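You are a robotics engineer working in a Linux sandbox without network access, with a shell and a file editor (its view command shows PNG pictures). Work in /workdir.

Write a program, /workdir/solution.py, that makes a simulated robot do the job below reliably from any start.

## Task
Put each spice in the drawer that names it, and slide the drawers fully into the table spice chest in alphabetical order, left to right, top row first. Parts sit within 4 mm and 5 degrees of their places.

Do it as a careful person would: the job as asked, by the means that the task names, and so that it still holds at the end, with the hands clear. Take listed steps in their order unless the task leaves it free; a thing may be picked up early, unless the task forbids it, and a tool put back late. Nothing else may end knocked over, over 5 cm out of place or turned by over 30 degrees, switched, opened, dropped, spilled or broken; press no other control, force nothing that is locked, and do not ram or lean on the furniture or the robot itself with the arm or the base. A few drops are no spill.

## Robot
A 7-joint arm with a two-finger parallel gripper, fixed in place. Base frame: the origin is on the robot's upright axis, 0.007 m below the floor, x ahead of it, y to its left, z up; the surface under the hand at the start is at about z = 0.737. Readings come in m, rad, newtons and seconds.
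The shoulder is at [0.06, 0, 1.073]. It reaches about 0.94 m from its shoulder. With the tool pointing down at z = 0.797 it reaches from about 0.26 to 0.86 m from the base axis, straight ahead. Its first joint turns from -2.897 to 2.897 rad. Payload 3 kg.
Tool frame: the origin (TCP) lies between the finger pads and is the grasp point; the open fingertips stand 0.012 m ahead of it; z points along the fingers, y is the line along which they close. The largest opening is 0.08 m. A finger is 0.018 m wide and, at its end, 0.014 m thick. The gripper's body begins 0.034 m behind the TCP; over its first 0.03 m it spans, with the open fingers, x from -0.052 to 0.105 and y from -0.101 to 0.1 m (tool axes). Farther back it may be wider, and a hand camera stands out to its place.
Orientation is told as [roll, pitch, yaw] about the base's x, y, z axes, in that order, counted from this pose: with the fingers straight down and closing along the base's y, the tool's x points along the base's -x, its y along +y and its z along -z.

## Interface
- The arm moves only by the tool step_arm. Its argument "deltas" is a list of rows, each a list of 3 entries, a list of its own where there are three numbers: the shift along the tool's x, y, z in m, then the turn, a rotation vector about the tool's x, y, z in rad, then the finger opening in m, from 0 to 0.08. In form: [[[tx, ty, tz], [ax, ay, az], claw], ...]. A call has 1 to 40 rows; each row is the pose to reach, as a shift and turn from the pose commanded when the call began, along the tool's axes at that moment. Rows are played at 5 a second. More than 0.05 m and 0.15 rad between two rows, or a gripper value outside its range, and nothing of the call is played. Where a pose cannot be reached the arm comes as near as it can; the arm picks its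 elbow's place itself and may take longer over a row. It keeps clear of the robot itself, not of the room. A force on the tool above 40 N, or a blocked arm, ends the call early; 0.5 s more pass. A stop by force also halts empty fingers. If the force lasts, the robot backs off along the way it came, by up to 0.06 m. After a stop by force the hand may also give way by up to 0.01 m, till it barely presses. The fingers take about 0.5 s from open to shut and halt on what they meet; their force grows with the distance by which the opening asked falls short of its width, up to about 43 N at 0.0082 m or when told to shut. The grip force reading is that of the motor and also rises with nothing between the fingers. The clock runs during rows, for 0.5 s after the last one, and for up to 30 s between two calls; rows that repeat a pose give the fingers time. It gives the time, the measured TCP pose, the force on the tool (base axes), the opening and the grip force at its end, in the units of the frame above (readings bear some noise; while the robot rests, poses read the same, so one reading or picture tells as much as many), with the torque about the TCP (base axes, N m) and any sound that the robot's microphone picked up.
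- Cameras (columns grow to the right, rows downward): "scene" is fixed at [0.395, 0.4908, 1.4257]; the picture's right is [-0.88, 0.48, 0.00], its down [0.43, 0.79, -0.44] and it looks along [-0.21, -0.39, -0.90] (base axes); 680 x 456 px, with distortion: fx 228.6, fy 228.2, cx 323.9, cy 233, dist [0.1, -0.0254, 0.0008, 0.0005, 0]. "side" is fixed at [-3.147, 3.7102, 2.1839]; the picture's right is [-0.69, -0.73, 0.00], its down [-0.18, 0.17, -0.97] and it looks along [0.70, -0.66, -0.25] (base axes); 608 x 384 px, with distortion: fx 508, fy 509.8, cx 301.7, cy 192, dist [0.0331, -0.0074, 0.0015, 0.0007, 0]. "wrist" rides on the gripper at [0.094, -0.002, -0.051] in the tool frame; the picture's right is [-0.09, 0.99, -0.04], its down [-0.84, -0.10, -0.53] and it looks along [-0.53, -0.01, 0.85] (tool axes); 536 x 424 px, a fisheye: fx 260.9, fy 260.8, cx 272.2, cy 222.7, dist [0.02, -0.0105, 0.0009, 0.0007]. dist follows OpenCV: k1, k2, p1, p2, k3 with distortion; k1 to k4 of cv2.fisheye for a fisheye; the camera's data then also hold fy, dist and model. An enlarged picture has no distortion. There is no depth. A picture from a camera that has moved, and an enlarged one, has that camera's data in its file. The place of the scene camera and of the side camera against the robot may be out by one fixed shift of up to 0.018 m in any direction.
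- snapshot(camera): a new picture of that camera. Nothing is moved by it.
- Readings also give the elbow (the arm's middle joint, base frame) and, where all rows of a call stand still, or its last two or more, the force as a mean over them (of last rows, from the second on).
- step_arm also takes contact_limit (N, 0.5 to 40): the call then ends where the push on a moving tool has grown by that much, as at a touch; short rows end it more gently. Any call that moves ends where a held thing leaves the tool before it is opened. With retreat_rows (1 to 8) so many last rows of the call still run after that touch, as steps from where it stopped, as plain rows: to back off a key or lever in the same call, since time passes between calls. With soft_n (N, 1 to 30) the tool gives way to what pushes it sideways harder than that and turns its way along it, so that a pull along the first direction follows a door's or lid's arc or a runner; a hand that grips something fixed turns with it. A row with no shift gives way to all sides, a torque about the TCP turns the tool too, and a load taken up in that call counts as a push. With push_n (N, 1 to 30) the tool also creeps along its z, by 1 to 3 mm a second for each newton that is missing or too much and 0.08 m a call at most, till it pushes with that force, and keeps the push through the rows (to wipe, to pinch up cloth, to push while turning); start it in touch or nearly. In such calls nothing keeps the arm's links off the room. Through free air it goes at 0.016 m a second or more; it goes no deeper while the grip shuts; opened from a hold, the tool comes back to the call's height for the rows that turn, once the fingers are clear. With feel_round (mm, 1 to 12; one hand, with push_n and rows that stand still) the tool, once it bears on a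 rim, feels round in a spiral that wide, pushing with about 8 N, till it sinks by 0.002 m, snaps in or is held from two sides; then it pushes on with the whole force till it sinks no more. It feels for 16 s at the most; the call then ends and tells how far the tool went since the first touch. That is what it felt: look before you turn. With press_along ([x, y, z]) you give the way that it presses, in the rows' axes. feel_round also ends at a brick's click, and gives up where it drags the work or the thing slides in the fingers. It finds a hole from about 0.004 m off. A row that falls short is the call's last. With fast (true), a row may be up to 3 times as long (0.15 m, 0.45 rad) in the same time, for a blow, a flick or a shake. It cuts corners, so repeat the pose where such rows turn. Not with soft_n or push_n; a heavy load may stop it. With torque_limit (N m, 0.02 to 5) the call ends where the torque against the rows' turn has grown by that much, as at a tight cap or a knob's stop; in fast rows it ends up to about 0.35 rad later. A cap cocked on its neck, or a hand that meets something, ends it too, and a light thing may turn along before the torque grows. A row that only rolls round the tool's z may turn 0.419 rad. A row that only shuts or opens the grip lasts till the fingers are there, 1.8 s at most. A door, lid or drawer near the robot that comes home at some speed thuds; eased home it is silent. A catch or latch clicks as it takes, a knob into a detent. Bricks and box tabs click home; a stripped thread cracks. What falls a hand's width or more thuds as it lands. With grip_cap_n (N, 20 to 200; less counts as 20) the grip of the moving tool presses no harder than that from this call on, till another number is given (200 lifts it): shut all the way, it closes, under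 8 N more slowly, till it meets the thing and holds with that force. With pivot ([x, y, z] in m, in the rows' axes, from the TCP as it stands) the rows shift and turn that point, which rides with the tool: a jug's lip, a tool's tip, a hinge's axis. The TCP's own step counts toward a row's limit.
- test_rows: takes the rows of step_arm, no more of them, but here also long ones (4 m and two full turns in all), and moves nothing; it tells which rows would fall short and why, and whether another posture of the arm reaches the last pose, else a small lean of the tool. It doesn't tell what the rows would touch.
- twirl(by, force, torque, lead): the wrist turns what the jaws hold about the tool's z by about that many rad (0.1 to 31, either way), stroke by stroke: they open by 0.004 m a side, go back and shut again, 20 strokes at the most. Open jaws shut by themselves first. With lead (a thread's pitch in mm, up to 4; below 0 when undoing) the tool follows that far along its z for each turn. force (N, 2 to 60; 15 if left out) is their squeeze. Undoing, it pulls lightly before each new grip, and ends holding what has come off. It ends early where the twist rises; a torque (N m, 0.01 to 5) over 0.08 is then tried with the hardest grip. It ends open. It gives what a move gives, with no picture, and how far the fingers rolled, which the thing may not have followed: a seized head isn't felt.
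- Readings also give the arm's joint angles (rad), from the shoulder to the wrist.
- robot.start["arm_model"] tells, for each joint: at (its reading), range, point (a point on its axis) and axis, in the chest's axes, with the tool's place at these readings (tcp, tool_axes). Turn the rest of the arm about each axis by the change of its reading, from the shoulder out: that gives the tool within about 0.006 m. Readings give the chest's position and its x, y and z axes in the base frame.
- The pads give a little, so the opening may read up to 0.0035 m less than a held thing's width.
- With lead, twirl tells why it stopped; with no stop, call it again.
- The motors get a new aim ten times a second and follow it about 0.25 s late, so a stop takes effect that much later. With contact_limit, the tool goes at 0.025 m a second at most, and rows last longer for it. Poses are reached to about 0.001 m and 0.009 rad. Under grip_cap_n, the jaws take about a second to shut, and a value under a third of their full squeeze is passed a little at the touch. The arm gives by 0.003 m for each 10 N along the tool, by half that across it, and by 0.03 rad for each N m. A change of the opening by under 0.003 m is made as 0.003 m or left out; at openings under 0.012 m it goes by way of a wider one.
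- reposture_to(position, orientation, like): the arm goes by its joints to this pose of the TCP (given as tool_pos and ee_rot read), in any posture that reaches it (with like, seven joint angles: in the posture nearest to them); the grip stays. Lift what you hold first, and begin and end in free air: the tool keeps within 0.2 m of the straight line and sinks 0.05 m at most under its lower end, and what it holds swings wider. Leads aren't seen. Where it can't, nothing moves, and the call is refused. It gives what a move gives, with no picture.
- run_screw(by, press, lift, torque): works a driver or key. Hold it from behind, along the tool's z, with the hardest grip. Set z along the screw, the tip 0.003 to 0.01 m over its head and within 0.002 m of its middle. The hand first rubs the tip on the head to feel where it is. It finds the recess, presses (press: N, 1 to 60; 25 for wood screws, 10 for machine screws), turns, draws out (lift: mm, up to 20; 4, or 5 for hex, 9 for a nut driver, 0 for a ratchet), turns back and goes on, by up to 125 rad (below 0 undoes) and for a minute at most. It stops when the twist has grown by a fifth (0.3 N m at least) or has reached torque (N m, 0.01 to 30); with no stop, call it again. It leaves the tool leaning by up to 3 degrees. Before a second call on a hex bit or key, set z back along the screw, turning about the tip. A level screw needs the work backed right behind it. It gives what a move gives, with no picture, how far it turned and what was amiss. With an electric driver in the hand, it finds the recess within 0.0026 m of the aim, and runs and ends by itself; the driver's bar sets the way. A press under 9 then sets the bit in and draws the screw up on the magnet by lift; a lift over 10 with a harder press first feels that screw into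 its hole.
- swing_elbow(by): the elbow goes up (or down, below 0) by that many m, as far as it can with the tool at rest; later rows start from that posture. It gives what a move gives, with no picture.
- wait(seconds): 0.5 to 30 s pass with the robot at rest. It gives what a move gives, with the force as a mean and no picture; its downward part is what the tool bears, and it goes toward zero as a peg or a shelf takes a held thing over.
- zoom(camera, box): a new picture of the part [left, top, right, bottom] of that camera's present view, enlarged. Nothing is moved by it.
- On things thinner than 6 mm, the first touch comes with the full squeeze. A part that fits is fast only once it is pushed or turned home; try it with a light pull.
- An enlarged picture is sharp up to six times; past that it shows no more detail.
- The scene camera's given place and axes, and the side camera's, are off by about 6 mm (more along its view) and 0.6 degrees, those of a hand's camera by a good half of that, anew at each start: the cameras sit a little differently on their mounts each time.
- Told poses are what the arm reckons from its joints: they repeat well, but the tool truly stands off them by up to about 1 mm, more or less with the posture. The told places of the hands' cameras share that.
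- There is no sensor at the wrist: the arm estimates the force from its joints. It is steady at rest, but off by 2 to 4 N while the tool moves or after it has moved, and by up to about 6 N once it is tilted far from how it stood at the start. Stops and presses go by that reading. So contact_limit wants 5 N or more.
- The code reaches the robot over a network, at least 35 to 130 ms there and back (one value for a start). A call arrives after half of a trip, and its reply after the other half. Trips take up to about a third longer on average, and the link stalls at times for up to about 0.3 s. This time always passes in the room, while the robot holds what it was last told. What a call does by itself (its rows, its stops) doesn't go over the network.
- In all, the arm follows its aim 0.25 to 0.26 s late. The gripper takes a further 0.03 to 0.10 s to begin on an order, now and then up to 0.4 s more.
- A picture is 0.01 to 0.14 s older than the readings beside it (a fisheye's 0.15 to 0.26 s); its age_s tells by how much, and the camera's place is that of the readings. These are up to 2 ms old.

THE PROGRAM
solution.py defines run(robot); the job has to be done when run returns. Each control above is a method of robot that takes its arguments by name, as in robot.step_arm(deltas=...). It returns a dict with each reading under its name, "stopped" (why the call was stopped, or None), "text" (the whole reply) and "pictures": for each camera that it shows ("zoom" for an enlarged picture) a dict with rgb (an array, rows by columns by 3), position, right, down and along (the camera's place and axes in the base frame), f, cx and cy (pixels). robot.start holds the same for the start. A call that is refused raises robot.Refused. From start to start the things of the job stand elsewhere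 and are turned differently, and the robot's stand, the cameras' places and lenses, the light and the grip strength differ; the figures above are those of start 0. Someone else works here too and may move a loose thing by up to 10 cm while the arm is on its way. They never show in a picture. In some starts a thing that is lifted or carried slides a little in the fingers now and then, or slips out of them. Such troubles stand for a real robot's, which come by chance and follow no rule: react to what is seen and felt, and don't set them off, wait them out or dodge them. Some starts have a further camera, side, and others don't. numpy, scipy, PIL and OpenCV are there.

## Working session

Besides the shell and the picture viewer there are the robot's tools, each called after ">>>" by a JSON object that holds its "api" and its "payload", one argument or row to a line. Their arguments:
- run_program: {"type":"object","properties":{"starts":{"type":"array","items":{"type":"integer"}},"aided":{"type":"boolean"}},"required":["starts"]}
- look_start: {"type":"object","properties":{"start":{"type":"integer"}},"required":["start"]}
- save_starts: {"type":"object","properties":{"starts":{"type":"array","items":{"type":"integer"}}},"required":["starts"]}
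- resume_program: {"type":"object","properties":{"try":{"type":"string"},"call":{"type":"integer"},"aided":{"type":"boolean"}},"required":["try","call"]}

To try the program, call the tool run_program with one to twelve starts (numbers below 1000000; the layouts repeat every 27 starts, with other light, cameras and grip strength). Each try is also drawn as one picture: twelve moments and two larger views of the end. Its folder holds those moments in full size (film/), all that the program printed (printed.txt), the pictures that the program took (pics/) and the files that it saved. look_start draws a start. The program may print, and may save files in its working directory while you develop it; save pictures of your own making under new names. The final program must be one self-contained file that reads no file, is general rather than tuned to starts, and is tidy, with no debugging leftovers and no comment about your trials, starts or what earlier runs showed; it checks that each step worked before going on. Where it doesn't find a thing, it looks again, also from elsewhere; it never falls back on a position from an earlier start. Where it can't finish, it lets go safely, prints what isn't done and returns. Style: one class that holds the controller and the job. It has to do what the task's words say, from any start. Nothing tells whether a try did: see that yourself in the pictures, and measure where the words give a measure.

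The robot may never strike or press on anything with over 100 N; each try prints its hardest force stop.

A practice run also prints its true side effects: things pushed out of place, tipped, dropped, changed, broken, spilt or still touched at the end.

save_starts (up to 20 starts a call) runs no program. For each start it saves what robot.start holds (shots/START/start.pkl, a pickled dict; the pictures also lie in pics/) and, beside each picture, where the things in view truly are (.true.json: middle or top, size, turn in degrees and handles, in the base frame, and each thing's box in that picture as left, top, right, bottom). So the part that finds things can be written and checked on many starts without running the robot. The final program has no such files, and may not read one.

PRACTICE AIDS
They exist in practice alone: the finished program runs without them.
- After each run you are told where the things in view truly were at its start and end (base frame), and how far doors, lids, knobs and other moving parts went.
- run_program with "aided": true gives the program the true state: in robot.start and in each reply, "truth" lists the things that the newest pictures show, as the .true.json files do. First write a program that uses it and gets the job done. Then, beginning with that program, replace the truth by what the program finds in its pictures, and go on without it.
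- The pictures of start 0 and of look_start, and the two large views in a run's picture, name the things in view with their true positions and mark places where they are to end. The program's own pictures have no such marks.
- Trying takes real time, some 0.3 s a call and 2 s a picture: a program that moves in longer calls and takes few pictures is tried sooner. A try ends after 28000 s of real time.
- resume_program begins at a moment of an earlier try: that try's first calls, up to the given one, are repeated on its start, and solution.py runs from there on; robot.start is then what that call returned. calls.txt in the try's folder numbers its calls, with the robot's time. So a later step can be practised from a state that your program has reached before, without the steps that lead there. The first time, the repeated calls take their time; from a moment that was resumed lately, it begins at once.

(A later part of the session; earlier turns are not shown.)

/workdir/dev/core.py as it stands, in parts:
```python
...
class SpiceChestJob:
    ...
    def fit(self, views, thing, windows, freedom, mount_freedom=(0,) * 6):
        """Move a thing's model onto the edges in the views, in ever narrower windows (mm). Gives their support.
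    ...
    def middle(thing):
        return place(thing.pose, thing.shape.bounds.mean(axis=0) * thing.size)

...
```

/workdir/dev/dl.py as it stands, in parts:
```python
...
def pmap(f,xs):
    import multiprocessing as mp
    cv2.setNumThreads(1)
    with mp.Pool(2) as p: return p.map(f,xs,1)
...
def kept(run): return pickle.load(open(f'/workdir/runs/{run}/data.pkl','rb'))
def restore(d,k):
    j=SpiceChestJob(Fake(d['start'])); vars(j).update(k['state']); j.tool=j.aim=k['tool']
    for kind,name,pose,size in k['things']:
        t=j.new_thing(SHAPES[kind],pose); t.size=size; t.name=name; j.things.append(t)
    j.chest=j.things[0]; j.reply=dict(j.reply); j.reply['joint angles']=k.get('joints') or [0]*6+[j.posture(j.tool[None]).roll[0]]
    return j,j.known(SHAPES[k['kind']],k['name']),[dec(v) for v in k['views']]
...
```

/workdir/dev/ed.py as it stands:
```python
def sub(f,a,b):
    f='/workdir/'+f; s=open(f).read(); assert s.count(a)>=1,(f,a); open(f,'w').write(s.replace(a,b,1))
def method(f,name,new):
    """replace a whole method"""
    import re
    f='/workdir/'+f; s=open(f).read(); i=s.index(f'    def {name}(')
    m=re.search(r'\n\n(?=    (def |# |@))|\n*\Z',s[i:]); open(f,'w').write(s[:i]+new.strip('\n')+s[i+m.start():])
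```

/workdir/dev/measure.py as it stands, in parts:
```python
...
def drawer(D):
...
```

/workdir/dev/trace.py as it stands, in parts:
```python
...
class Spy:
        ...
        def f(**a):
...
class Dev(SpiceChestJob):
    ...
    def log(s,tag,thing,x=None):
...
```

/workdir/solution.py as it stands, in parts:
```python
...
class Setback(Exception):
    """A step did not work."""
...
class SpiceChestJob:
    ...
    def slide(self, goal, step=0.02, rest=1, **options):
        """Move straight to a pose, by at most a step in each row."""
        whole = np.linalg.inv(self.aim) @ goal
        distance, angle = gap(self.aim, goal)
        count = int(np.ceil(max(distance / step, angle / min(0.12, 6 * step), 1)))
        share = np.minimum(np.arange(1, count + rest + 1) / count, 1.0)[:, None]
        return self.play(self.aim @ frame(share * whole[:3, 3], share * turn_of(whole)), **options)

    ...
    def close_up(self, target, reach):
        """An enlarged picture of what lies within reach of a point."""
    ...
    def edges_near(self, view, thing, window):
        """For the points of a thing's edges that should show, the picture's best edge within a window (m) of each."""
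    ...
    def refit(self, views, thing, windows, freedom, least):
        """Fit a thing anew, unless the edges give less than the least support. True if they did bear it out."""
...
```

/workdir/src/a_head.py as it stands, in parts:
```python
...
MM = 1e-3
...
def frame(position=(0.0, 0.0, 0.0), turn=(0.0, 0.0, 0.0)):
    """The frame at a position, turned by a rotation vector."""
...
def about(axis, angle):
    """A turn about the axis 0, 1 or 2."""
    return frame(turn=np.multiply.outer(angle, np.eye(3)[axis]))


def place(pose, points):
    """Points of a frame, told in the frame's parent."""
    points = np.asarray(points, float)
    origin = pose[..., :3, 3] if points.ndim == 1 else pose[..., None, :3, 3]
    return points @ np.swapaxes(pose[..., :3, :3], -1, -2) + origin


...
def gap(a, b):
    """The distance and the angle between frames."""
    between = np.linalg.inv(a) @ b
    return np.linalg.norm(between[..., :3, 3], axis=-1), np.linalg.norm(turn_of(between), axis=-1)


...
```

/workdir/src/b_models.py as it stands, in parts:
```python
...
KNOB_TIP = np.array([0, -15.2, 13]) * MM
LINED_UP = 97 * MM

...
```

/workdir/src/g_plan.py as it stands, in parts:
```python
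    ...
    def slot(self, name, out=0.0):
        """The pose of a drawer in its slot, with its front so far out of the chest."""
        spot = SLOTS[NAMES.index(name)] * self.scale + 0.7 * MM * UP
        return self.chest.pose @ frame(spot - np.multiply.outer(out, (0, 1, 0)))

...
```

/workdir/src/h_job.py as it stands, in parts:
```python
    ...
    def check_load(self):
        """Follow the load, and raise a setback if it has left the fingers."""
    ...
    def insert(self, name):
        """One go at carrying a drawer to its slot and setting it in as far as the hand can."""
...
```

```bash
cd /workdir && cat src/g_plan.py src/h_job.py
```

```text
    # Choosing grips. A grip has the tool's pose, the opening before it, the thing's width in it,
    # the thing's pose in the hand and a cost.

    def usable(self, poses, openings, widths, in_hand, costs, touching=()):
        """The grips that the hand can come down to, the cheapest first."""
        costs = costs.copy()
        for height, weight in ((0.0, 1.0), (0.02, 1e-3), (0.04, 1e-3), (HOVER, 0.3)):
            fine = np.isfinite(costs)
            if fine.any():
                costs[fine] += weight * self.effort(raised(poses[fine], height), openings[fine], touching)
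        return [SimpleNamespace(pose=poses[k], opening=openings[k], width=widths[k], in_hand=in_hand[k], cost=costs[k])
                for k in np.argsort(costs) if np.isfinite(costs[k])]

    def spice_grips(self, spice, most_skew=0.8):
        """Grips across a spice, askew (it then turns to the fingers) or by its ends."""
        breadth, length, _ = np.ptp(spice.shape.bounds, axis=0)
        rim = contour(spice.shape, spice.pose[2, :3])[0] * spice.size
        body = spice.shape.parts[0] * spice.size
        core = place(spice.pose, np.average(body, axis=0, weights=(body[:, 0] - body[:, 0].mean()) ** 2))
        spin, tilt, roll, shift, spare = grid(np.arange(24) * np.pi / 12, np.arange(-10, 11) * 0.08, (0, -0.13, 0.13),
                                              (0, -7 * MM, 7 * MM) + (-3.5 * MM, 3.5 * MM) * (not is_long(spice.shape)),
                                              (0.024, 0.01))
        skew = wrap(spin - np.pi / 2, np.pi)
        costs = 1.2 * tilt ** 2 + 5 * abs(roll) + 25 * (shift / length) ** 2 + 0.6 * (spare < 0.02)
        if is_long(spice.shape):
            by_ends = abs(skew) > 1.5
            costs += np.where(by_ends, 3.0, np.where(abs(skew) < most_skew, 2.5 * abs(skew), np.inf))
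            skew, shift = np.where(by_ends, 0.0, skew), np.where(by_ends, shift, 2 * shift)
        else:
            costs += 2 * (length / breadth - 1) * abs(np.sin(skew))
            skew = 0.0 * skew
        lengthwise = np.arctan2(-spice.pose[0, 1], spice.pose[1, 1])
        upright = frame(core) @ about(2, lengthwise + spin) @ frame(np.outer(shift, (1, 0, 0)))
        x, y, _ = np.moveaxis(place(np.linalg.inv(upright) @ spice.pose, rim), -1, 0)
        between = abs(x) < 0.013 + 0.012 * abs(tilt)[:, None]
        left, right = np.where(between, y, -1).max(axis=1), np.where(between, y, 1).min(axis=1)
        widths = left - right
        openings = np.minimum(widths + spare, WIDE_OPEN)
        poses = upright @ frame(np.outer(left + right, (0, 0.5, 0))) @ about(0, roll) @ about(1, tilt) @ FINGERS_DOWN
        tips = place(poses, np.hstack([self.outline_fingers(opening)[:, :36] for opening in (openings, widths)]))
        lift = np.maximum((self.ground(tips) + 1.8 * MM - tips[..., 2]).max(axis=1), 3 * MM)
        costs += np.where(lift > 11 * MM, np.inf, (lift / 0.008) ** 2)
        poses = raised(poses, lift)
        in_hand = np.linalg.inv(poses) @ frame(core) @ about(2, skew) @ frame(-core) @ spice.pose
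        return self.usable(poses, openings, widths, in_hand, costs, [spice, *self.of_shape(BOARD)])

    def drawer_grips(self, drawer, by_front=False):
        """Grips across a drawer's front end or, unless only those will do, anywhere across it or on one wall."""
        holds = [(0, 7, 22, 1, 46.5, 0.3)]
        if not by_front:
            holds += [(0, y, 22, 1, 46.5, 0.01 * abs(y - 30)) for y in (30, 48, 63)]
            holds += [(0, 77.2, 30, 0, 3.7, 1.5), (0, 3.1, 35, 0, 6.2, 2.0)]
            holds += [(x, y, 32, 1, 3.6, 1.8) for x in (-21.45, 21.45) for y in (25, 57)]
        index, flip, tilt, spare = grid(np.arange(len(holds)), (0, np.pi), np.arange(-8, 9) * 0.1, (0.022, 0.011))
        holds = np.array(holds)[index]
        local = (frame(holds[:, :3] * MM * self.scale) @ about(2, holds[:, 3] * np.pi / 2 + flip)
                 @ about(1, tilt) @ FINGERS_DOWN)
        widths = holds[:, 4] * MM * self.scale
        costs = holds[:, 5] + 0.8 * tilt ** 2 + 0.4 * (spare < 0.02)
        return self.usable(drawer.pose @ local, widths + spare, widths, np.linalg.inv(local), costs)

    def release_over(self, drawer, spice, grip):
        """The tool's pose for letting a spice go as low in a drawer as the fingers allow, and its cost."""
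        height = np.ptp(spice.shape.bounds[:, 2]) * self.scale
        if is_long(spice.shape):
            spin, tilt, roll = grid(np.add.outer((0, np.pi), (0, -0.16, 0.16)).ravel(), (0, -0.25, 0.25), (0, -0.2, 0.2))
            costs = 5 * abs(wrap(spin, np.pi)) + 3 * abs(tilt) + 3 * abs(roll)
        else:
            spin, tilt, roll = grid(np.arange(16) * np.pi / 8, np.arange(-2, 3) * 0.25, (0.0,))
            costs = 1.5 * abs(tilt)
        middle = place(grip.in_hand, spice.shape.bounds.mean(axis=0) * spice.size)
        lying = grip.pose @ grip.in_hand
        along = lying[:2, 1] if is_long(spice.shape) else grip.pose[:2, 1]
        attitude = about(2, np.arctan2(along[0], along[1])) @ frame(turn=turn_of(grip.pose))
        lowest = FLOOR_MIDDLE * self.scale + (height / 2 + 3 * MM) * UP
        poses = drawer.pose @ frame(lowest) @ about(2, spin) @ attitude @ about(1, tilt) @ about(0, roll) @ frame(-middle)
        drops = np.arange(0, 50, 2) * MM
        fingers = np.vstack(self.outline_fingers(np.array([grip.width - 4 * MM, grip.width + 8 * MM])))
        room = self.clearance(place(raised(poses, drops[:, None]), fingers), [spice], table=False).min(axis=-1)
        drop = drops[np.minimum.accumulate(room[::-1] > 3 * MM)[::-1].argmax(axis=0)]
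        poses = raised(poses, drop)
        costs += 50 * drop + self.effort(poses, grip.width + 8 * MM, [drawer], [spice])
        costs += 0.3 * self.effort(raised(poses, 0.07 - drop), grip.width + 8 * MM, ignore=[spice])
        costs[room[-1] <= 3 * MM] = np.inf
        best = costs.argmin()
        return SimpleNamespace(pose=poses[best], above=raised(poses[best], 0.07 - drop[best]), cost=costs[best])

    def slot(self, name, out=0.0):
        """The pose of a drawer in its slot, with its front so far out of the chest."""
        spot = SLOTS[NAMES.index(name)] * self.scale + 0.7 * MM * UP
        return self.chest.pose @ frame(spot - np.multiply.outer(out, (0, 1, 0)))

    def resting(self, name, out):
        """The pose of a drawer left so far out of its slot. From half way out, its front sinks by the slot's play."""
        droop = 2 * MM / (73.5 * MM - out / self.scale) * (out > 38 * MM * self.scale)
        return raised(self.slot(name), -0.7 * MM) @ about(0, droop) @ frame((0, -out, 0))

    def entry(self, drawer, grip):
        """How far a drawer in a grip stays out of its slot when the hand can go no farther, and the cost of that."""
        outs = np.array([97, 80, 65, 50, 45, 40, 35, 30]) * MM * self.scale
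        costs = self.effort(self.slot(drawer.name, outs) @ np.linalg.inv(grip.in_hand), grip.width + 8 * MM, ignore=[drawer])
        costs = np.maximum.accumulate(costs) + np.where(outs > 51 * MM * self.scale, np.inf, 50 * (outs - outs[-1]))
        body = place(self.slot(drawer.name, outs[:3]), box_skin(*DRAWER.bounds * self.scale, 0.01))
        if self.clearance(body, [thing for thing in self.things if thing is drawer or thing not in self.loose_drawers()],
                          table=False).min() < 8 * MM:
            costs[:] = np.inf
        return SimpleNamespace(out=outs[costs.argmin()], cost=costs.min())

    def push(self, drawer, out):
        """The best pose of the shut fingers at a drawer's knob, in the drawer's frame, and its cost."""
        spin, tilt = grid(np.add.outer((0, np.pi), np.arange(-2, 3) * 0.12).ravel(), np.arange(2, 10) * 0.1)
        attitudes = about(0, tilt) @ about(2, np.pi / 2 + spin) @ FINGERS_DOWN
        tips = place(attitudes, [(x * MM, 0, z * MM) for x, z in ((-9, 9), (-6, 12), (6, 12), (9, 9))])
        lead = tips[np.arange(len(tips)), tips[..., 1].argmax(axis=1)]
        poses = frame(KNOB_TIP * self.scale - MM * UP - lead) @ attitudes
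        costs = np.max([self.effort(self.slot(drawer.name, distance) @ poses, 0.0, ignore=[drawer])
                        for distance in np.linspace(-MM, out + 0.015, 5)], axis=0)
        costs += 2 * abs(wrap(spin, np.pi)) + abs(tilt - 0.5) + 0.5 * gap(self.aim, self.slot(drawer.name) @ poses)[1]
        return SimpleNamespace(pose=poses[costs.argmin()], cost=costs.min())

    @staticmethod
    def cheapest(grips, sequel):
        """The grip that costs least together with its sequel, or None. Grips much like a tried one are passed over."""
        best, least, tried = None, np.inf, []
        for grip in grips:
            if grip.cost + 0.5 > least or len(tried) > 40:
                break
            if tried:
                distance, angle = gap(grip.pose, np.array(tried))
                if ((distance < 0.015) & (angle < 0.09)).any():
                    continue
            tried.append(grip.pose)
            grip.sequel = sequel(grip)
            if grip.cost + grip.sequel.cost < least:
                best, least = grip, grip.cost + grip.sequel.cost
        return best

    def free_spots(self, thing):
        """Poses on the table where a thing is easy to work with and out of the way, and their costs."""
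        x, y = grid(*(np.arange(0.07 - half, half - 0.07, 0.025) for half in TABLE_HALF))
        spots = place(self.table_pose, np.stack([x, y, 0 * x], axis=1))
        others = [other for other in self.things if other is not thing]
        room = np.min([box_distance(place(np.linalg.inv(other.pose), spots + 5 * MM * UP), *other.shape.bounds * other.size)
                       - 0.06 * (other.shape is CHEST) for other in others], axis=0)
        lane = box_distance(place(np.linalg.inv(self.chest.pose), spots), (-0.1, -0.24, -1), (0.1, 0, 1))
        costs = (2 * barrier(room, 0.06, 0.03) + barrier(lane, 0.05, 0.02) + ((self.radius(spots) - 0.53) / 0.13) ** 4
                 + 4 * np.linalg.norm(spots - self.middle(thing), axis=1))
        index, turn = grid(np.argsort(costs)[:8], np.arange(-3, 4) * 0.45)
        middle = thing.shape.bounds.mean(axis=0) * thing.size * (1, 1, 0)
        poses = frame(spots[index]) @ about(2, self.bearing(spots[index]) - np.pi / 2 + turn) @ frame(-middle)
        return poses, costs[index] + 0.3 * turn ** 2

    def parking(self, thing):
        """A function that gives, for a grip, the best pose of the tool for setting a thing down, and its cost."""
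        spots, costs = self.free_spots(thing)
        if thing.shape is DRAWER:
            next_grip = frame(np.array([0, 10, 22]) * MM) @ about(0, 0.45) @ about(2, np.pi / 2) @ FINGERS_DOWN
            costs = costs + np.minimum(self.effort(spots @ next_grip, 0.07, ignore=[thing]), 6.0)

        def sequel(grip):
            lying = grip.pose @ grip.in_hand
            attitude = about(2, np.arctan2(lying[0, 1], lying[1, 1])) @ frame(turn=turn_of(lying))
            if thing.shape is DRAWER:
                attitude = np.eye(4)
            else:
                attitude = raised(attitude, -place(attitude, np.vstack(thing.shape.parts) * thing.size)[:, 2].min())
            poses = spots @ attitude @ np.linalg.inv(grip.in_hand)
            total = costs + self.effort(poses, grip.opening, ignore=[thing])
            total += 0.3 * self.effort(raised(poses, HOVER), grip.opening, ignore=[thing])
            return SimpleNamespace(pose=poses[total.argmin()], cost=total.min())
        return sequel

    # Handling.

    def go(self, goal, *onward):
        """Travel to a pose, with the load if there is one."""
        arrived = self.travel(goal, *onward)
        self.check_load()
        if not arrived:
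            self.failed.append(goal)
            raise Setback("the arm did not get there")

    def has_slipped(self):
        return self.opening < 0.5 * self.held.width or "left" in (self.reply["stopped"] or "")

    def check_load(self):
        """Follow the load, and raise a setback if it has left the fingers."""
        if self.held:
            self.held.pose = self.tool @ self.held.in_hand
            if self.has_slipped():
                lost, self.held = self.held, None
                lost.pose = frame((*lost.pose[:2, 3], self.table)) @ about(2, yaw_of(lost.pose))
                raise Setback("it slipped out of the fingers")

    def come_over(self, thing, grip, top_view):
        """Hover over a grip and look again. The grip follows if the thing lies a little otherwise than thought."""
        self.claw = grip.opening
        self.go(raised(grip.pose, HOVER), grip.pose)
        view = self.close_up(self.middle(thing), 0.07 if thing.shape is DRAWER else 0.05)
        before = thing.pose
        if thing.shape is DRAWER:
            score = self.fit([view], thing, (3, 2, 1.5, 1, 1), ON_PLANE) - 0.15
        else:
            ray = self.middle(thing) - self.camera(top_view)[:3, 3]
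            grounds = self.ground(self.middle(thing) + 0.03 * heading(np.arange(8) * np.pi / 4))
            fits = []
            for height in np.unique(np.linspace(grounds.min(), grounds.max(), 3)) - self.ground(self.middle(thing)):
                thing.pose = frame(ray * height / ray[2]) @ before
                self.fit([top_view, view], thing, (3, 2, 1.5, 1, 1), ANY_WAY)
                fits.append((self.fit([view], thing, (1.5,), (1e-4,)), thing.pose))
            score, thing.pose = max(fits, key=lambda fit: fit[0])
        self.log("hover", thing, score)
        if score < 0.38:
            thing.pose = before
            self.failed.append(grip.pose)
            raise Setback("it is not where it was")
        if thing.shape is DRAWER:
            grip.pose = thing.pose @ np.linalg.inv(grip.in_hand)

    def pick(self, thing, grip):
        """From above, go down to a grip, shut the fingers and lift."""
        self.claw = grip.opening
        distance, angle = gap(self.aim, raised(grip.pose, HOVER))
        if distance > 0.012 or angle > 0.1:
            self.go(raised(grip.pose, HOVER))
        self.slide(raised(grip.pose, 0.04), step=0.01, rest=0)
        if not self.slide(grip.pose, step=0.005, contact_limit=8):
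            if gap(self.tool, grip.pose)[0] > 4 * MM:
                self.failed.append(grip.pose)
                raise Setback("the fingers did not get down")
            self.slide(raised(self.aim, MM))
        self.set_claw(0.0, rows=3, grip_cap_n=40 if thing.shape is DRAWER else 20)
        self.log("grip", thing, (self.opening, grip.width))
        slack = 4 * MM if thing.shape is DRAWER else 7 * MM + 0.04 * gap(grip.pose @ grip.in_hand, thing.pose)[1]
        if not max(grip.width - slack, 0.5 * MM) < self.opening < grip.width + 4 * MM:
            self.failed.append(grip.pose)
            self.set_claw(grip.opening)
            raise Setback("the fingers did not take it")
        thing.in_hand, thing.width, self.held = grip.in_hand, self.opening, thing
        self.slide(raised(self.aim, 0.025), step=0.007)
        self.check_load()

    def let_go(self, spare):
        self.check_load()
        self.set_claw(self.opening + spare, rows=3)
        self.held = None

    def set_down(self, pose):
        """Set the load on the table with the tool at a pose, and lift the hand off it."""
        self.go(raised(pose, 0.025), pose)
        self.slide(raised(pose, 0.5 * MM), step=0.004, contact_limit=6)
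        self.let_go(0.014)
        self.slide(raised(self.aim, HOVER))

    def move_aside(self, shape, name):
        """Carry a thing to a place where it is easier to work with."""
        thing, view = self.find(shape, name)
        grips = self.drawer_grips if shape is DRAWER else self.spice_grips
        grip = self.cheapest(grips(thing), self.parking(thing))
        if grip is None:
            raise Setback("there is no way to take hold of it")
        self.log("aside", thing, grip)
        self.come_over(thing, grip, view)
        self.pick(thing, grip)
        self.set_down(grip.sequel.pose)

    def recover(self):
        """After a setback, get the hand clear and set down what it holds."""
        self.back_off()
        for _ in range(3):
            if self.held:
                grip = SimpleNamespace(pose=self.aim, in_hand=self.held.in_hand, opening=self.opening + 0.014)
                try:
                    self.set_down(self.parking(self.held)(grip).pose)
                except Setback:
                    self.back_off()
        if self.held:
            self.slide(raised(self.aim, self.table - self.held.pose[2, 3]), step=0.005, contact_limit=6)
            self.held = None
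            self.let_go(0.014)
            self.back_off()

    # The job.

    def look_inside(self, name):
        """Look into a drawer, and note it as filled if its spice lies on its floor."""
        for _ in range(3):
            drawer, view = self.find(DRAWER, name)
            spice = self.spice_inside(drawer, view)
            if spice.score > 0.5 and spice.end_room > MM or not is_long(spice.shape) or not self.settle(drawer):
                break
        if spice.score > 0.4:
            self.filled.add(name)
            self.forget(self.known(SPICES[name], name))

    def settle(self, drawer):
        """Pinch just above each end of a drawer, and draw in a spice that leans on the rim. True if there was one."""
        flip, tilt = grid((0, np.pi), np.arange(-4, 5) * 0.15)
        for end, inwards in zip(CAVITY[:, 1] * self.scale, (1, -1)):
            spot = frame((0, end + inwards * 4 * MM, CAVITY[1, 2] * self.scale + 14 * MM))
            poses = drawer.pose @ spot @ about(2, np.pi / 2 + flip) @ about(1, tilt) @ FINGERS_DOWN
            costs = self.effort(poses, 0.06, [drawer], self.of_shape(SPICES[drawer.name])) + 3 * tilt ** 2
            self.claw, pose = 0.06, poses[costs.argmin()]
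            if not np.isfinite(costs.min()) or not self.travel(raised(pose, 0.04)):
                continue
            self.slide(pose, step=0.005, contact_limit=6)
            self.set_claw(0.0, rows=3, grip_cap_n=20)
            caught = MM < self.opening < 0.04
            self.log("pinch", drawer, self.opening)
            if caught:
                self.slide(frame(0.03 * inwards * drawer.pose[:3, 1] + 2 * MM * UP) @ self.aim, step=0.003)
            self.set_claw(0.06)
            self.slide(raised(self.aim, 0.04))
            if caught:
                return True
        return False

    def fill(self, name):
        """One go at putting a spice into its drawer."""
        drawer = self.known(DRAWER, name) or self.find(DRAWER, name)[0]
        spice = self.known(SPICES[name], name)
        if name in self.lifted and (spice is None or np.linalg.norm(self.middle(spice) - self.middle(drawer)) < 0.1):
            self.look_inside(name)
            drawer = self.known(DRAWER, name)
        if name in self.filled:
            return
        if not self.drawer_grips(drawer, by_front=True) and self.tries[self.fill, name] < 3:
            return self.move_aside(DRAWER, name)
        spice, view = self.find(SPICES[name], name)
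        if not self.check_neighbours():
            return

        def release(grip):
            return self.release_over(drawer, spice, grip)

        grip = self.cheapest(self.spice_grips(spice, SQUARE), release)
        if grip is None:
            return self.ease_filling(spice, drawer)
        self.log("fill", spice, grip)
        self.come_over(spice, grip, view)
        alike = [other for other in self.spice_grips(spice, SQUARE) if gap(other.pose, grip.pose)[1] < 0.2]
        grip = self.cheapest(alike, release)
        if grip is None:
            raise Setback("the spice lies otherwise than it seemed")
        self.lifted.add(name)
        self.pick(spice, grip)
        grip.width = self.opening
        target = release(grip)
        self.go(target.above, target.pose)
        view = self.covered(self.close_up(self.middle(drawer), 0.07), [spice])
        if not self.refit([view], drawer, (3, 2, 1.5, 1, 1), ON_PLANE, 0.6):
            drawer, _ = self.find(DRAWER, name)
            target = release(grip)
            if not np.isfinite(target.cost):
                raise Setback("the drawer has been moved out of the spice's reach")
            self.go(target.above, target.pose)
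        target = release(grip)
        self.slide(target.above)
        self.slide(target.pose, step=0.005, contact_limit=6)
        self.log("release", spice, self.check_load())
        self.let_go(8 * MM)
        self.slide(target.above)
        self.look_inside(name)
        if name not in self.filled:
            raise Setback("the spice does not show in its drawer")

    def ease_filling(self, spice, drawer):
        """No grip brings a spice into its drawer: move whatever is most in the way."""
        over = drawer.pose @ frame(FLOOR_MIDDLE + 0.045 * UP) @ about(2, (-np.pi / 2, np.pi / 2)) @ FINGERS_DOWN
        neighbour = self.nearest_drawer(self.middle(spice), 0.1)
        if self.effort(over, 0.03).min() > 2.5:
            self.move_aside(DRAWER, drawer.name)
        elif neighbour and not self.spice_grips(spice):
            self.move_aside(DRAWER, neighbour.name)
        else:
            self.move_aside(spice.shape, spice.name)

    def nearest_drawer(self, point, reach, other_than=None):
        distances = [(np.hypot(*(self.middle(drawer) - point)[:2]), drawer)
                     for drawer in self.loose_drawers() if drawer is not other_than]
        return min([(reach, None), *distances], key=lambda pair: pair[0])[1]

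    def insert(self, name):
        """One go at carrying a drawer to its slot and setting it in as far as the hand can."""
        if self.tries[self.insert, name] > 1 or not self.protrusion:
            self.inspect_chest()
        was_filled = name in self.filled
        drawer, view = self.find(DRAWER, name)
        if was_filled and name not in self.filled or not self.check_neighbours():
            return
        grip = self.cheapest(self.drawer_grips(drawer, by_front=True), lambda grip: self.entry(drawer, grip))
        if grip is None:
            in_the_way = self.nearest_drawer(self.slot(name, 0.07)[:3, 3], 0.11, drawer)
            return self.move_aside(DRAWER, (in_the_way or drawer).name)
        self.log("shelve", drawer, grip)
        self.come_over(drawer, grip, view)
        self.pick(drawer, grip)
        self.go(*self.slot(name, (LINED_UP * self.scale, grip.sequel.out)) @ np.linalg.inv(drawer.in_hand))
        for attempt in range(3):
            hand = self.line_up(drawer, may_have_tipped=attempt > 1)
            self.slide(self.slot(name, 84 * MM * self.scale) @ hand, step=0.005)
            self.slide(self.slot(name, grip.sequel.out) @ hand, step=0.004, contact_limit=6 + attempt)
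            out = -(np.linalg.inv(self.slot(name)) @ self.tool @ drawer.in_hand)[1, 3]
            if out < grip.sequel.out + 1.5 * MM or self.has_slipped():
                break
            self.slide(self.slot(name, LINED_UP * self.scale) @ hand, step=0.005)
        else:
            self.failed.append(self.aim)
            self.filled.discard(name)
            raise Setback("the drawer does not go into its slot")
        self.held, drawer.pose, self.protrusion[name] = None, self.resting(name, min(out, 0.06)), out
        self.set_claw(drawer.width + 8 * MM, rows=3)
        self.log("in", drawer, out)
        self.slide(self.slot(name, out + 0.05) @ hand, step=0.012)
        self.inspect_chest()

    def line_up(self, drawer, may_have_tipped):
        """In front of the slot, measure how the drawer sits in the fingers. Gives the tool's pose in its frame."""
        self.check_load()
        view = self.close_up(self.middle(drawer), 0.06)
        if not any(self.refit([view], drawer, (6, 4, 3, 2, 1.5, 1, 0.7), (MM, 3 * MM, 3 * MM, pitch), 0.62)
                   for pitch in (0.0, 0.1)[may_have_tipped:]):
            raise Setback("the drawer sits askew in the fingers")
        drawer.in_hand = np.linalg.inv(self.tool) @ drawer.pose
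        if place(np.linalg.inv(drawer.pose), view.told[:3, 3])[1] < 0:
            edges = self.edges_near(view, self.chest, 3 * MM)
            if edges and edges.support.mean() < 0.5:
                raise Setback("the chest is not where it was")
            self.refit([view], self.chest, (3, 2, 1.5, 1, 0.7), (2 * MM, 2 * MM, 0.5 * MM, 0, 0, 0.01), 0.6)
        hand = np.linalg.inv(drawer.in_hand)
        self.slide(self.slot(drawer.name, LINED_UP * self.scale) @ hand, step=0.005)
        return hand

    def push_home(self, name):
        """Push a drawer in by its knob with the shut fingers. They rise at first, to lift a sunken front."""
        drawer, out = self.known(DRAWER, name), self.protrusion[name]
        push = self.push(drawer, out)
        if not np.isfinite(push.cost):
            raise Setback("the fingers can't get at the knob")
        sunk = (place(self.slot(name, out), KNOB_TIP) - place(self.resting(name, out), KNOB_TIP))[2] + 2 * MM
        self.set_claw(0.0, grip_cap_n=20)
        outs = np.linspace(out + 0.012, -MM, int(out / (2.5 * MM)) + 7)
        lifts = np.interp(outs, (min(out - 0.015, 0.034), out), (0.0, -sunk))
        way = raised(self.slot(name, outs), lifts) @ push.pose
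        self.go(way[0], way[-1])
        self.play(np.array([*way, way[-1]]), contact_limit=7)
        self.log("home", drawer, (np.linalg.inv(self.slot(name)) @ self.tool @ np.linalg.inv(push.pose))[1, 3])
        self.slide(self.slot(name, out + 0.012) @ push.pose)
        self.inspect_chest()

    def open_steps(self):
        """The steps that are not done, in their order."""
        steps = [(self.fill, name) for name in NAMES if name not in self.filled]
        for name in NAMES:
            if self.protrusion.get(name, np.inf) > FLUSH:
                steps.append((self.push_home if name in self.protrusion else self.insert, name))
        return steps

    def run(self):
        """Do the job, and tell what is left undone."""
        try:
            self.look_round()
            while steps := [step for step in self.open_steps() if self.tries[step] < MOST_TRIES]:
                action, name = steps[0]
                self.tries[action, name] += 1
                try:
                    action(name)
                except (Setback, self.robot.Refused) as setback:
                    print(f"{name}: {setback}")
                    self.recover()
            self.travel(self.overview(0.0))
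        except (Setback, self.robot.Refused) as setback:
            print(f"Stopped: {setback}")
        for action, name in self.open_steps():
            print(f"Not done: {action.__name__.replace('_', ' ')} the {name} drawer")
```

```bash
cd /workdir && cat dev/trace.py dev/ed.py dev/build.sh dev/rep.py dev/t_hand.py dev/dl.py dev/show.py; ls runs | tail -30
```

```text
import pickle, time as _t
np.set_printoptions(suppress=True,linewidth=200,precision=3)
FULL=dict(chilli='dried chilli',cinnamon='cinnamon bundle',garlic='small garlic bulb',ginger='ginger root',nutmeg='large nutmeg',turmeric='turmeric finger')
class Spy:
    def __init__(s,rb): s.rb=rb; s.start=rb.start; s.Refused=rb.Refused; s.truth={}; s.n=0; s.q=rb.start['joint angles']; s.last=None; s.out=open('log.txt','w'); s.see(rb.start)
    def see(s,r):
        for x in r.get('truth') or []: s.truth[x['name']]=dict(x,n=s.n)
    def __getattr__(s,k):
        def f(**a):
            r=getattr(s.rb,k)(**a); s.n+=1; s.see(r)
            if k=='test_rows':
                if 'short' in r['text']: s.p('  ?',r['text'][18:130],np.round(s.q,1))
                return r
            if k=='reposture_to' and s.last!=k: s.p('  unwind',np.round(s.q,1))
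            if k=='reposture_to' and np.abs(np.subtract(r['joint angles'],a['like'])).max()>.15: s.p('  unlike',np.round(a['like'],2),r['joint angles'])
            s.q=r.get('joint angles',s.q); s.last=k
            if r['stopped'] or 'short' in r['text'] or 'sound' in r['text']: s.p('  !',k,str(r['stopped']).replace('the force on the tool changed by as much as was asked','CONTACT').split('; the commanded')[0],round(r['opening'],4),[l[:150] for l in r['text'].split('\n') if 'short' in l or 'sound' in l],np.round(r['contact_force'],1),np.round(r['joint angles'],2))
            return r
        return f
    def p(s,*a): print(s.n,*a,file=s.out,flush=True)
def enc(v):
    d={k:x for k,x in vars(v).items() if k not in('slopes','inner')}; d['rgb']=cv2.imencode('.png',v.rgb)[1]; d['free']=cv2.imencode('.png',v.free)[1]; return d
class Dev(SpiceChestJob):
    kept=[]; lastview=None
    def as_view(s,*a,**k):
        s.lastview=v=super().as_view(*a,**k); v.n=s.robot.n; return v
    def log(s,tag,thing,x=None):
        k=thing.shape.kind; t=s.robot.truth.get('table spice chest' if k=='chest' else f'{thing.name} spice drawer' if k=='drawer' else FULL.get(k)); e=''
        if t: e=f"err{((s.middle(thing)-t['centre'])@thing.pose[:3,:3]*1000).round(1)} yaw{np.degrees(wrap(yaw_of(thing.pose)-np.radians(t['yaw']))):.1f} tilt{np.degrees(np.arccos(min(1,thing.pose[2,2]))):.1f}/{t['tilt']} age{s.robot.n-t['n']}"
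        V=[x] if hasattr(x,'rgb') else x if isinstance(x,list) else [s.lastview]
        if tag=='refit' and (k=='drawer' and thing.name in s.protrusion): V=[]
        s.kept.append(dict(pose=thing.pose,tag=tag,name=thing.name,kind=k,n=s.robot.n,views=[enc(v) for v in V],truth=dict(s.robot.truth),tool=s.tool,joints=s.reply['joint angles'],things=[(t.shape.kind,t.name,t.pose,t.size) for t in s.things],state={k:getattr(s,k) for k in('scale','table','table_pose','mount_error','white')}))
        if tag=='slots': x=str({k[:3]:round(v*1000,1) for k,v in s.protrusion.items()}).replace('np.float64','')
        elif hasattr(x,'rgb') or isinstance(x,list): x=''
        elif hasattr(x,'in_hand'): x=f"cost{x.cost:.1f}+{x.sequel.cost:.1f} lean{np.arccos(min(1,-x.pose[2,2])):.2f} q7 {s.posture(x.pose[None]).roll[0]:.1f} r{s.radius(x.pose[:3,3]):.2f} w{x.width*1000:.0f} out{getattr(x.sequel,'out',0)*1000:.0f}"
        elif x is not None and not isinstance(x,str): x=np.round(np.array(x,float),4).tolist()
        s.robot.p(tag,thing.name,'D'*(k=='drawer'),x,e,np.round(s.reply['contact_force'],1) if tag in('in','home') else '')
    def recover(s,*a):
        import sys; s.robot.p('SETBACK',sys.exc_info()[1]); return super().recover(*a)
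def run(robot):
    j=Dev(Spy(robot))
    try: j.run()
    finally:
        pickle.dump(dict(kept=j.kept,start=dict(robot.start)),open('data.pkl','wb')); print('cpu',round(_t.process_time()))
def sub(f,a,b):
    f='/workdir/'+f; s=open(f).read(); assert s.count(a)>=1,(f,a); open(f,'w').write(s.replace(a,b,1))
def method(f,name,new):
    """replace a whole method"""
    import re
    f='/workdir/'+f; s=open(f).read(); i=s.index(f'    def {name}(')
    m=re.search(r'\n\n(?=    (def |# |@))|\n*\Z',s[i:]); open(f,'w').write(s[:i]+new.strip('\n')+s[i+m.start():])
#!/bin/bash
cd /workdir; cat src/[a-y]_*.py > dev/core.py; if [ -n "$1" ]; then cat dev/core.py "$@" > solution.py; fi
import sys,glob,re
for f in sorted(glob.glob(f'/workdir/runs/{sys.argv[1]}*/log.txt'),key=lambda f:int(re.search(r'start(\d+)',f)[1])):
    L=open(f).read().split('\n'); c=lambda w:sum(w in l for l in L)
    print('==',f.split('/')[-2],'unwind',c('unwind'),'test-short',c('  ?'),'aside',c('aside'),'pinch',c('pinch'))
    show=set()
    for i,l in enumerate(L):
        if 'SETB' in l: show|=set(range(i-int(sys.argv[2]) if len(sys.argv)>2 else i-2,i+1))
        elif '  !' in l and not ('CONTACT' in l and ' home ' in L[i+1] and float(L[i+1].split()[4])>-.003): show.add(i)
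        elif 'unlike' in l or 'pinch' in l and float(l.split()[4])>.001: show.add(i)
    for i in sorted(show)[:24]: print(re.sub(r' +',' ',L[i])[:190])
from dl import *
np.set_printoptions(precision=1)
def one(run):
    d=kept(run); K=d['kept']; out=[]
    for i,k in enumerate(K):
        if k['tag']=='grip' and k['kind']=='drawer' and i+1<len(K) and K[i+1]['tag']=='refit' and K[i+1]['kind']=='drawer' and K[i+1]['views']:
            hand=np.linalg.inv(k['tool'])@k['pose']; k2=K[i+1]
            j,t,V=restore(d,k2); nom=j.tool@hand; tr=k2['truth'][f"{k['name']} spice drawer"]
            if tr['n']!=k2['n']: continue
            row=[place(np.linalg.inv(nom),V[0].told[:3,3])[2]*1000*np.sign(place(np.linalg.inv(nom),V[0].told[:3,3])[1])]
            for fr,w in (((1e-6,),(1,)),((MM,4*MM,4*MM,.1,.01,.01),(6,4,3,2,1.5,1,.7)),((MM,3*MM,3*MM),(6,4,3,2,1.5,1,.7))):
                t.pose=nom; s=j.fit(V,t,w,fr)
                row+= [s*10,*((j.middle(t)-tr['centre'])@t.pose[:3,:3]*1000),np.degrees(np.arcsin(t.pose[2,1]))]
            out.append(row+[tr['tilt']])
    return out
R=pmap(one,sys.argv[1:]); A=np.array(sum(R,[]))
for s in (-1,1):
    B=A[A[:,0]*s>0]; print(len(B)); print(np.percentile(B,[0,50,100],axis=0))
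for r,x in zip(sys.argv[1:],R):
    for row in x:
        if np.abs(row[2:5]).max()>2 or row[-1]>1 or abs(row[10])>1.5: print(r,np.array(row))
import os; os.environ['OMP_NUM_THREADS']=os.environ['OPENBLAS_NUM_THREADS']='1'
import sys,pickle,glob,time,os; sys.path.insert(0,'/workdir/dev')
from core import *; from mont import montage
np.set_printoptions(suppress=True,linewidth=200,precision=4)
FULL=dict(chilli='dried chilli',cinnamon='cinnamon bundle',garlic='small garlic bulb',ginger='ginger root',nutmeg='large nutmeg',turmeric='turmeric finger')
class Fake:
    def __init__(s,st): s.start=st
def runs(): return sorted(glob.glob('/workdir/data/*.pkl'),key=lambda f:int(os.path.basename(f)[:-4]))
def dec(d):
    v=SimpleNamespace(**d); v.rgb=cv2.imdecode(v.rgb,-1); v.free=cv2.imdecode(v.free,-1); return SpiceChestJob.with_slopes(v)
def load(f):
    d=pickle.load(open(f,'rb')); d['n']=os.path.basename(f)[:-4]
    for v in d['views']: v['view']=dec(v['view'])
    return d
def bgr(im): return np.ascontiguousarray(np.clip(im,0,255).astype(np.uint8)[...,::-1])

def tagged(d,t): return [v['view'] for v in d['views'] if v['tag']==t]
def job(d):
    j=SpiceChestJob(Fake(d['start'])); f=f'/workdir/cache/t{d["n"]}.pkl'
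    if os.path.exists(f): j.table_pose=pickle.load(open(f,'rb'))
    else:
        j.find_table([j.lens,j.as_view(d['start']['pictures']['scene'],False)]+tagged(d,'table')); pickle.dump(j.table_pose,open(f,'wb'))
    return j
def pmap(f,xs):
    import multiprocessing as mp
    cv2.setNumThreads(1)
    with mp.Pool(2) as p: return p.map(f,xs,1)
def files(): return [f'/workdir/data/{n}.pkl' for n in sys.argv[1:]] or runs()
def caljob(d):
    j=job(d); p,s,j.mount_error=pickle.load(open(f'/workdir/cache/c{d["n"]}.pkl','rb')); j.scale=s[0]; j.chest=j.new_thing(CHEST,p); j.things=[j.chest]; j.table=j.table_pose[2,3]=p[2,3]; return j
def true_drawer(j,t): return frame((*t['centre'][:2],j.table))@about(2,np.radians(t['yaw']))@frame((0,-.0319*j.scale,0))
def survey_truth(d): return {**d['truth'],**[v for v in d['views'] if v['tag']=='chest'][-1]['truth']}
def fulljob(d):
    j=caljob(d)
    for k,p,s in pickle.load(open(f'/workdir/cache/d{d["n"]}.pkl','rb')):
        t=j.new_thing(dict(drawer=DRAWER,board=BOARD)[k],p); t.size=s; j.things.append(t)
        if k=='board': t.size[2]=1
    return j
def spice_err(j,t,tr):
    c=np.array(tr['centre'])+(heading(np.radians(tr['yaw'])-np.pi/2)*.005 if t.shape.kind=='chilli' else 0)
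    return np.linalg.norm(place(t.pose,(0,0,t.shape.level))[:2]-c[:2])*1000
SHAPES=dict(chest=CHEST,drawer=DRAWER,board=BOARD,**SPICES)
def kept(run): return pickle.load(open(f'/workdir/runs/{run}/data.pkl','rb'))
def restore(d,k):
    j=SpiceChestJob(Fake(d['start'])); vars(j).update(k['state']); j.tool=j.aim=k['tool']
    for kind,name,pose,size in k['things']:
        t=j.new_thing(SHAPES[kind],pose); t.size=size; t.name=name; j.things.append(t)
    j.chest=j.things[0]; j.reply=dict(j.reply); j.reply['joint angles']=k.get('joints') or [0]*6+[j.posture(j.tool[None]).roll[0]]
    return j,j.known(SHAPES[k['kind']],k['name']),[dec(v) for v in k['views']]
def overlay(j,v,things,w=.001):
    im=bgr(v.rgb); im[v.free==0]=im[v.free==0]//2+(60,0,0)
    for t in things:
        e=j.edges_near(v,t,w)
        if e:
            for u,s in zip(j.project(v,place(t.pose,e.local*t.size)),e.support): cv2.circle(im,tuple((u*8).astype(int).tolist()),12,(0,255,0) if s>.4 else (0,0,255),-1,cv2.LINE_AA,3)
    return im
from dl import *
# show.py cols scale run:tag[:name] ...
ims=[];L=[]
for a in sys.argv[3:]:
    run,tag,*name=a.split(':'); d=kept(run)
    for k in d['kept']:
        if (k['tag']==tag or str(k['n'])==tag) and (not name or k['name']==name[0]):
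            j,t,V=restore(d,k)
            for v in V: ims.append(overlay(j,v,[x for x in (t,j.chest) if x])); L.append(f"{run} {k['n']} {k['tag']} {k['name']}")
            if tag.isdigit(): break
montage(ims,int(sys.argv[1]),'view/a.png',float(sys.argv[2]),L)
010_start24
010_start25
010_start26
010_start27
010_start28
010_start29
010_start30
010_start31
010_start32
010_start33
010_start34
010_start35
011_start3
012_start3
013_start3
013_start5
014_start0
014_start1
014_start2
014_start4
014_start5
014_start6
014_start7
014_start8
015_start10
015_start11
015_start12
015_start4
015_start7
015_start9
```

```bash
cd /workdir && cat > dev/t_hand.py <<'EOF'
from dl import *
np.set_printoptions(precision=1)
def multi(j,V,t,nom):
    fits=[]
    for y,z in product((0,-3*MM,3*MM),repeat=2):
        t.pose=nom@frame((0,y,z))
        s=j.fit(V,t,(2,1.5,1,.7),(MM,2*MM,2*MM))
        fits.append((s-10*gap(nom,t.pose)[0],s,t.pose))
    _,s,t.pose=max(fits,key=lambda f:f[0]); return s
def one(run):
    d=kept(run); K=d['kept']; out=[]
    for i,k in enumerate(K):
        if k['tag']=='grip' and k['kind']=='drawer' and i+1<len(K) and K[i+1]['tag']=='refit' and K[i+1]['kind']=='drawer' and K[i+1]['views']:
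            hand=np.linalg.inv(k['tool'])@k['pose']; k2=K[i+1]
            j,t,V=restore(d,k2); nom=j.tool@hand; tr=k2['truth'][f"{k['name']} spice drawer"]
            if tr['n']!=k2['n']: continue
            row=[place(np.linalg.inv(nom),V[0].told[:3,3])[2]*1000*np.sign(place(np.linalg.inv(nom),V[0].told[:3,3])[1])]
            err=lambda:(j.middle(t)-tr['centre'])@t.pose[:3,:3]*1000
            t.pose=nom; s=j.fit(V,t,(1,),(1e-6,)); row+=[s*10,*err()]
            for off in ((0,0,0),(0,.004,0),(0,0,.004),(0,-.003,-.003)):
                s=multi(j,V,t,nom@frame(off)); row+=[s*10,*err()]
            for p in (.07,-.07):
                s=multi(j,V,t,nom@frame((0,.007,.022))@about(0,p)@frame((0,-.007,-.022))); row+=[s*10]
            out.append(row+[tr['tilt']])
    return out
R=pmap(one,sys.argv[1:]); A=np.array(sum(R,[]))
for s in (-1,1):
    B=A[A[:,0]*s>0]; print(len(B)); print(np.percentile(B,[0,10,50,90,100],axis=0))
for r,x in zip(sys.argv[1:],R):
    for row in x:
        if np.abs(row[2:5]).max()>2 or row[-1]>1 or np.abs(row[6:9]).max()>1.5 or row[5]<6.2: print(r,np.array(row))
EOF
dev/build.sh && cd dev && time python t_hand.py $(cd ../runs; ls -d 013_start3 014_* 015_*)
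```

```text
27
[[-91.    6.7  -0.7  -2.5  -0.8   7.4  -0.8  -1.1  -1.1   7.3  -0.8  -1.2  -1.1   6.6  -0.8  -1.1  -1.1   7.3  -0.8  -1.3  -1.1   3.1   3.2   0. ]
 [-62.2   7.3  -0.6  -1.5  -0.4   7.8  -0.5  -1.   -0.8   7.8  -0.6  -0.8  -1.    7.7  -0.6  -1.   -0.8   7.8  -0.6  -1.   -0.8   3.5   4.1   0. ]
 [-54.    8.1  -0.1  -0.2   0.1   8.4  -0.2   0.1  -0.    8.4  -0.2   0.2  -0.    8.4  -0.2  -0.   -0.    8.4  -0.2  -0.   -0.    4.1   6.    0. ]
 [-40.5   8.8   0.2   0.5   0.8   9.    0.1   0.9   0.8   9.    0.1   1.1   0.8   9.    0.1   0.9   0.8   9.    0.1   0.9   0.8   5.7   8.6   0. ]
 [-30.2   9.4   0.7   2.1   1.1   9.2   0.3   1.7   1.1   9.2   0.3   3.4   1.1   9.2   0.3   1.7   1.1   9.2   0.3   1.6   1.1   7.2   9.    0. ]]
55
[[ 65.3   5.   -1.2  -1.5  -0.7   6.8  -1.   -1.2  -1.4   6.8  -1.   -1.2  -1.3   6.8  -1.   -1.2  -1.3   6.8  -1.   -1.2  -1.4   4.4   4.8   0. ]
 [ 91.1   5.8  -0.6  -0.8  -0.5   7.4  -0.7  -0.8  -1.1   7.4  -0.7  -0.8  -1.1   7.4  -0.7  -0.8  -1.1   7.4  -0.7  -0.8  -1.1   4.7   5.3   0. ]
 [104.1   7.   -0.1  -0.2   0.1   8.2  -0.2   0.1  -0.6   8.2  -0.2   0.1  -0.6   8.2  -0.2   0.1  -0.5   8.2  -0.2   0.1  -0.6   5.3   5.8   0. ]
 [111.7   7.9   0.4   0.9   0.8   8.8   0.4   0.9   0.    8.8   0.4   0.9   0.    8.8   0.4   0.9   0.    8.8   0.4   0.9   0.    6.1   6.2   1. ]
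 [119.3   9.    1.3   1.6   1.3   9.1   0.9   1.4   0.3   9.1   0.9   1.4   0.3   9.1   0.9   1.4   0.3   9.1   0.9   1.4   0.3   6.7   6.8   1. ]]
014_start1 [-54.9   8.3  -0.2   2.1   0.8   8.    0.    1.7   0.8   8.    0.    1.8   0.8   8.    0.    1.7   0.8   8.    0.    1.6   0.8   3.4   6.    0. ]
015_start9 [-37.1   8.2   0.   -2.5   0.5   8.4  -0.1  -0.9   0.1   8.4  -0.1  -0.7   0.1   8.4  -0.1  -0.8   0.1   8.4  -0.1  -0.9   0.1   5.6   8.9   0. ]
real	0m33.336s
user	1m1.981s
sys	0m0.386s
```

```bash
cd /workdir && cat > /tmp/e.py <<'EOF'
import sys; sys.path.insert(0,'dev')
from ed import *
method('src/h_job.py','line_up','''
    def line_up(self, drawer):
        """In front of the slot, measure how the drawer sits in the fingers. Gives the tool's pose in its frame."""
        self.check_load()
        view, expected, fits = self.close_up(self.middle(drawer), 0.06), drawer.pose, []
        for slid in product((0,), (0, -3 * MM, 3 * MM), (0, -3 * MM, 3 * MM)):
            drawer.pose = expected @ frame(slid)
            score = self.fit([view], drawer, (2, 1.5, 1, 0.7), (MM, 2 * MM, 2 * MM))
            fits.append((score - 10 * gap(expected, drawer.pose)[0], drawer.pose))
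        score, drawer.pose = max(fits, key=lambda fit: fit[0])
        self.log("refit", drawer, score)
        if score < 0.55:
            raise Setback("the drawer sits askew in the fingers")
        drawer.in_hand = np.linalg.inv(self.tool) @ drawer.pose
        if place(np.linalg.inv(drawer.pose), view.told[:3, 3])[1] < 0:
            edges = self.edges_near(view, self.chest, 3 * MM)
            if edges and edges.support.mean() < 0.5:
                raise Setback("the chest is not where it was")
            self.refit([view], self.chest, (3, 2, 1.5, 1, 0.7), (2 * MM, 2 * MM, 0.5 * MM, 0, 0, 0.01), 0.6)
        hand = np.linalg.inv(drawer.in_hand)
        self.slide(self.slot(drawer.name, LINED_UP * self.scale) @ hand, step=0.005)
        return hand
''')
sub('src/h_job.py','hand = self.line_up(drawer, may_have_tipped=attempt > 1)','hand = self.line_up(drawer)')
sub('src/b_models.py','LINED_UP = 97 * MM','LINED_UP = 110 * MM')
sub('src/g_plan.py','outs = np.array([97, 80, 65, 50, 45, 40, 35, 30]) * MM * self.scale','outs = np.array([LINED_UP / MM, 90, 70, 50, 45, 40, 35, 30]) * MM * self.scale')
EOF
python /tmp/e.py && dev/build.sh dev/trace.py && python -c "import ast;ast.parse(open('solution.py').read())"
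```

```text
(no output)
```

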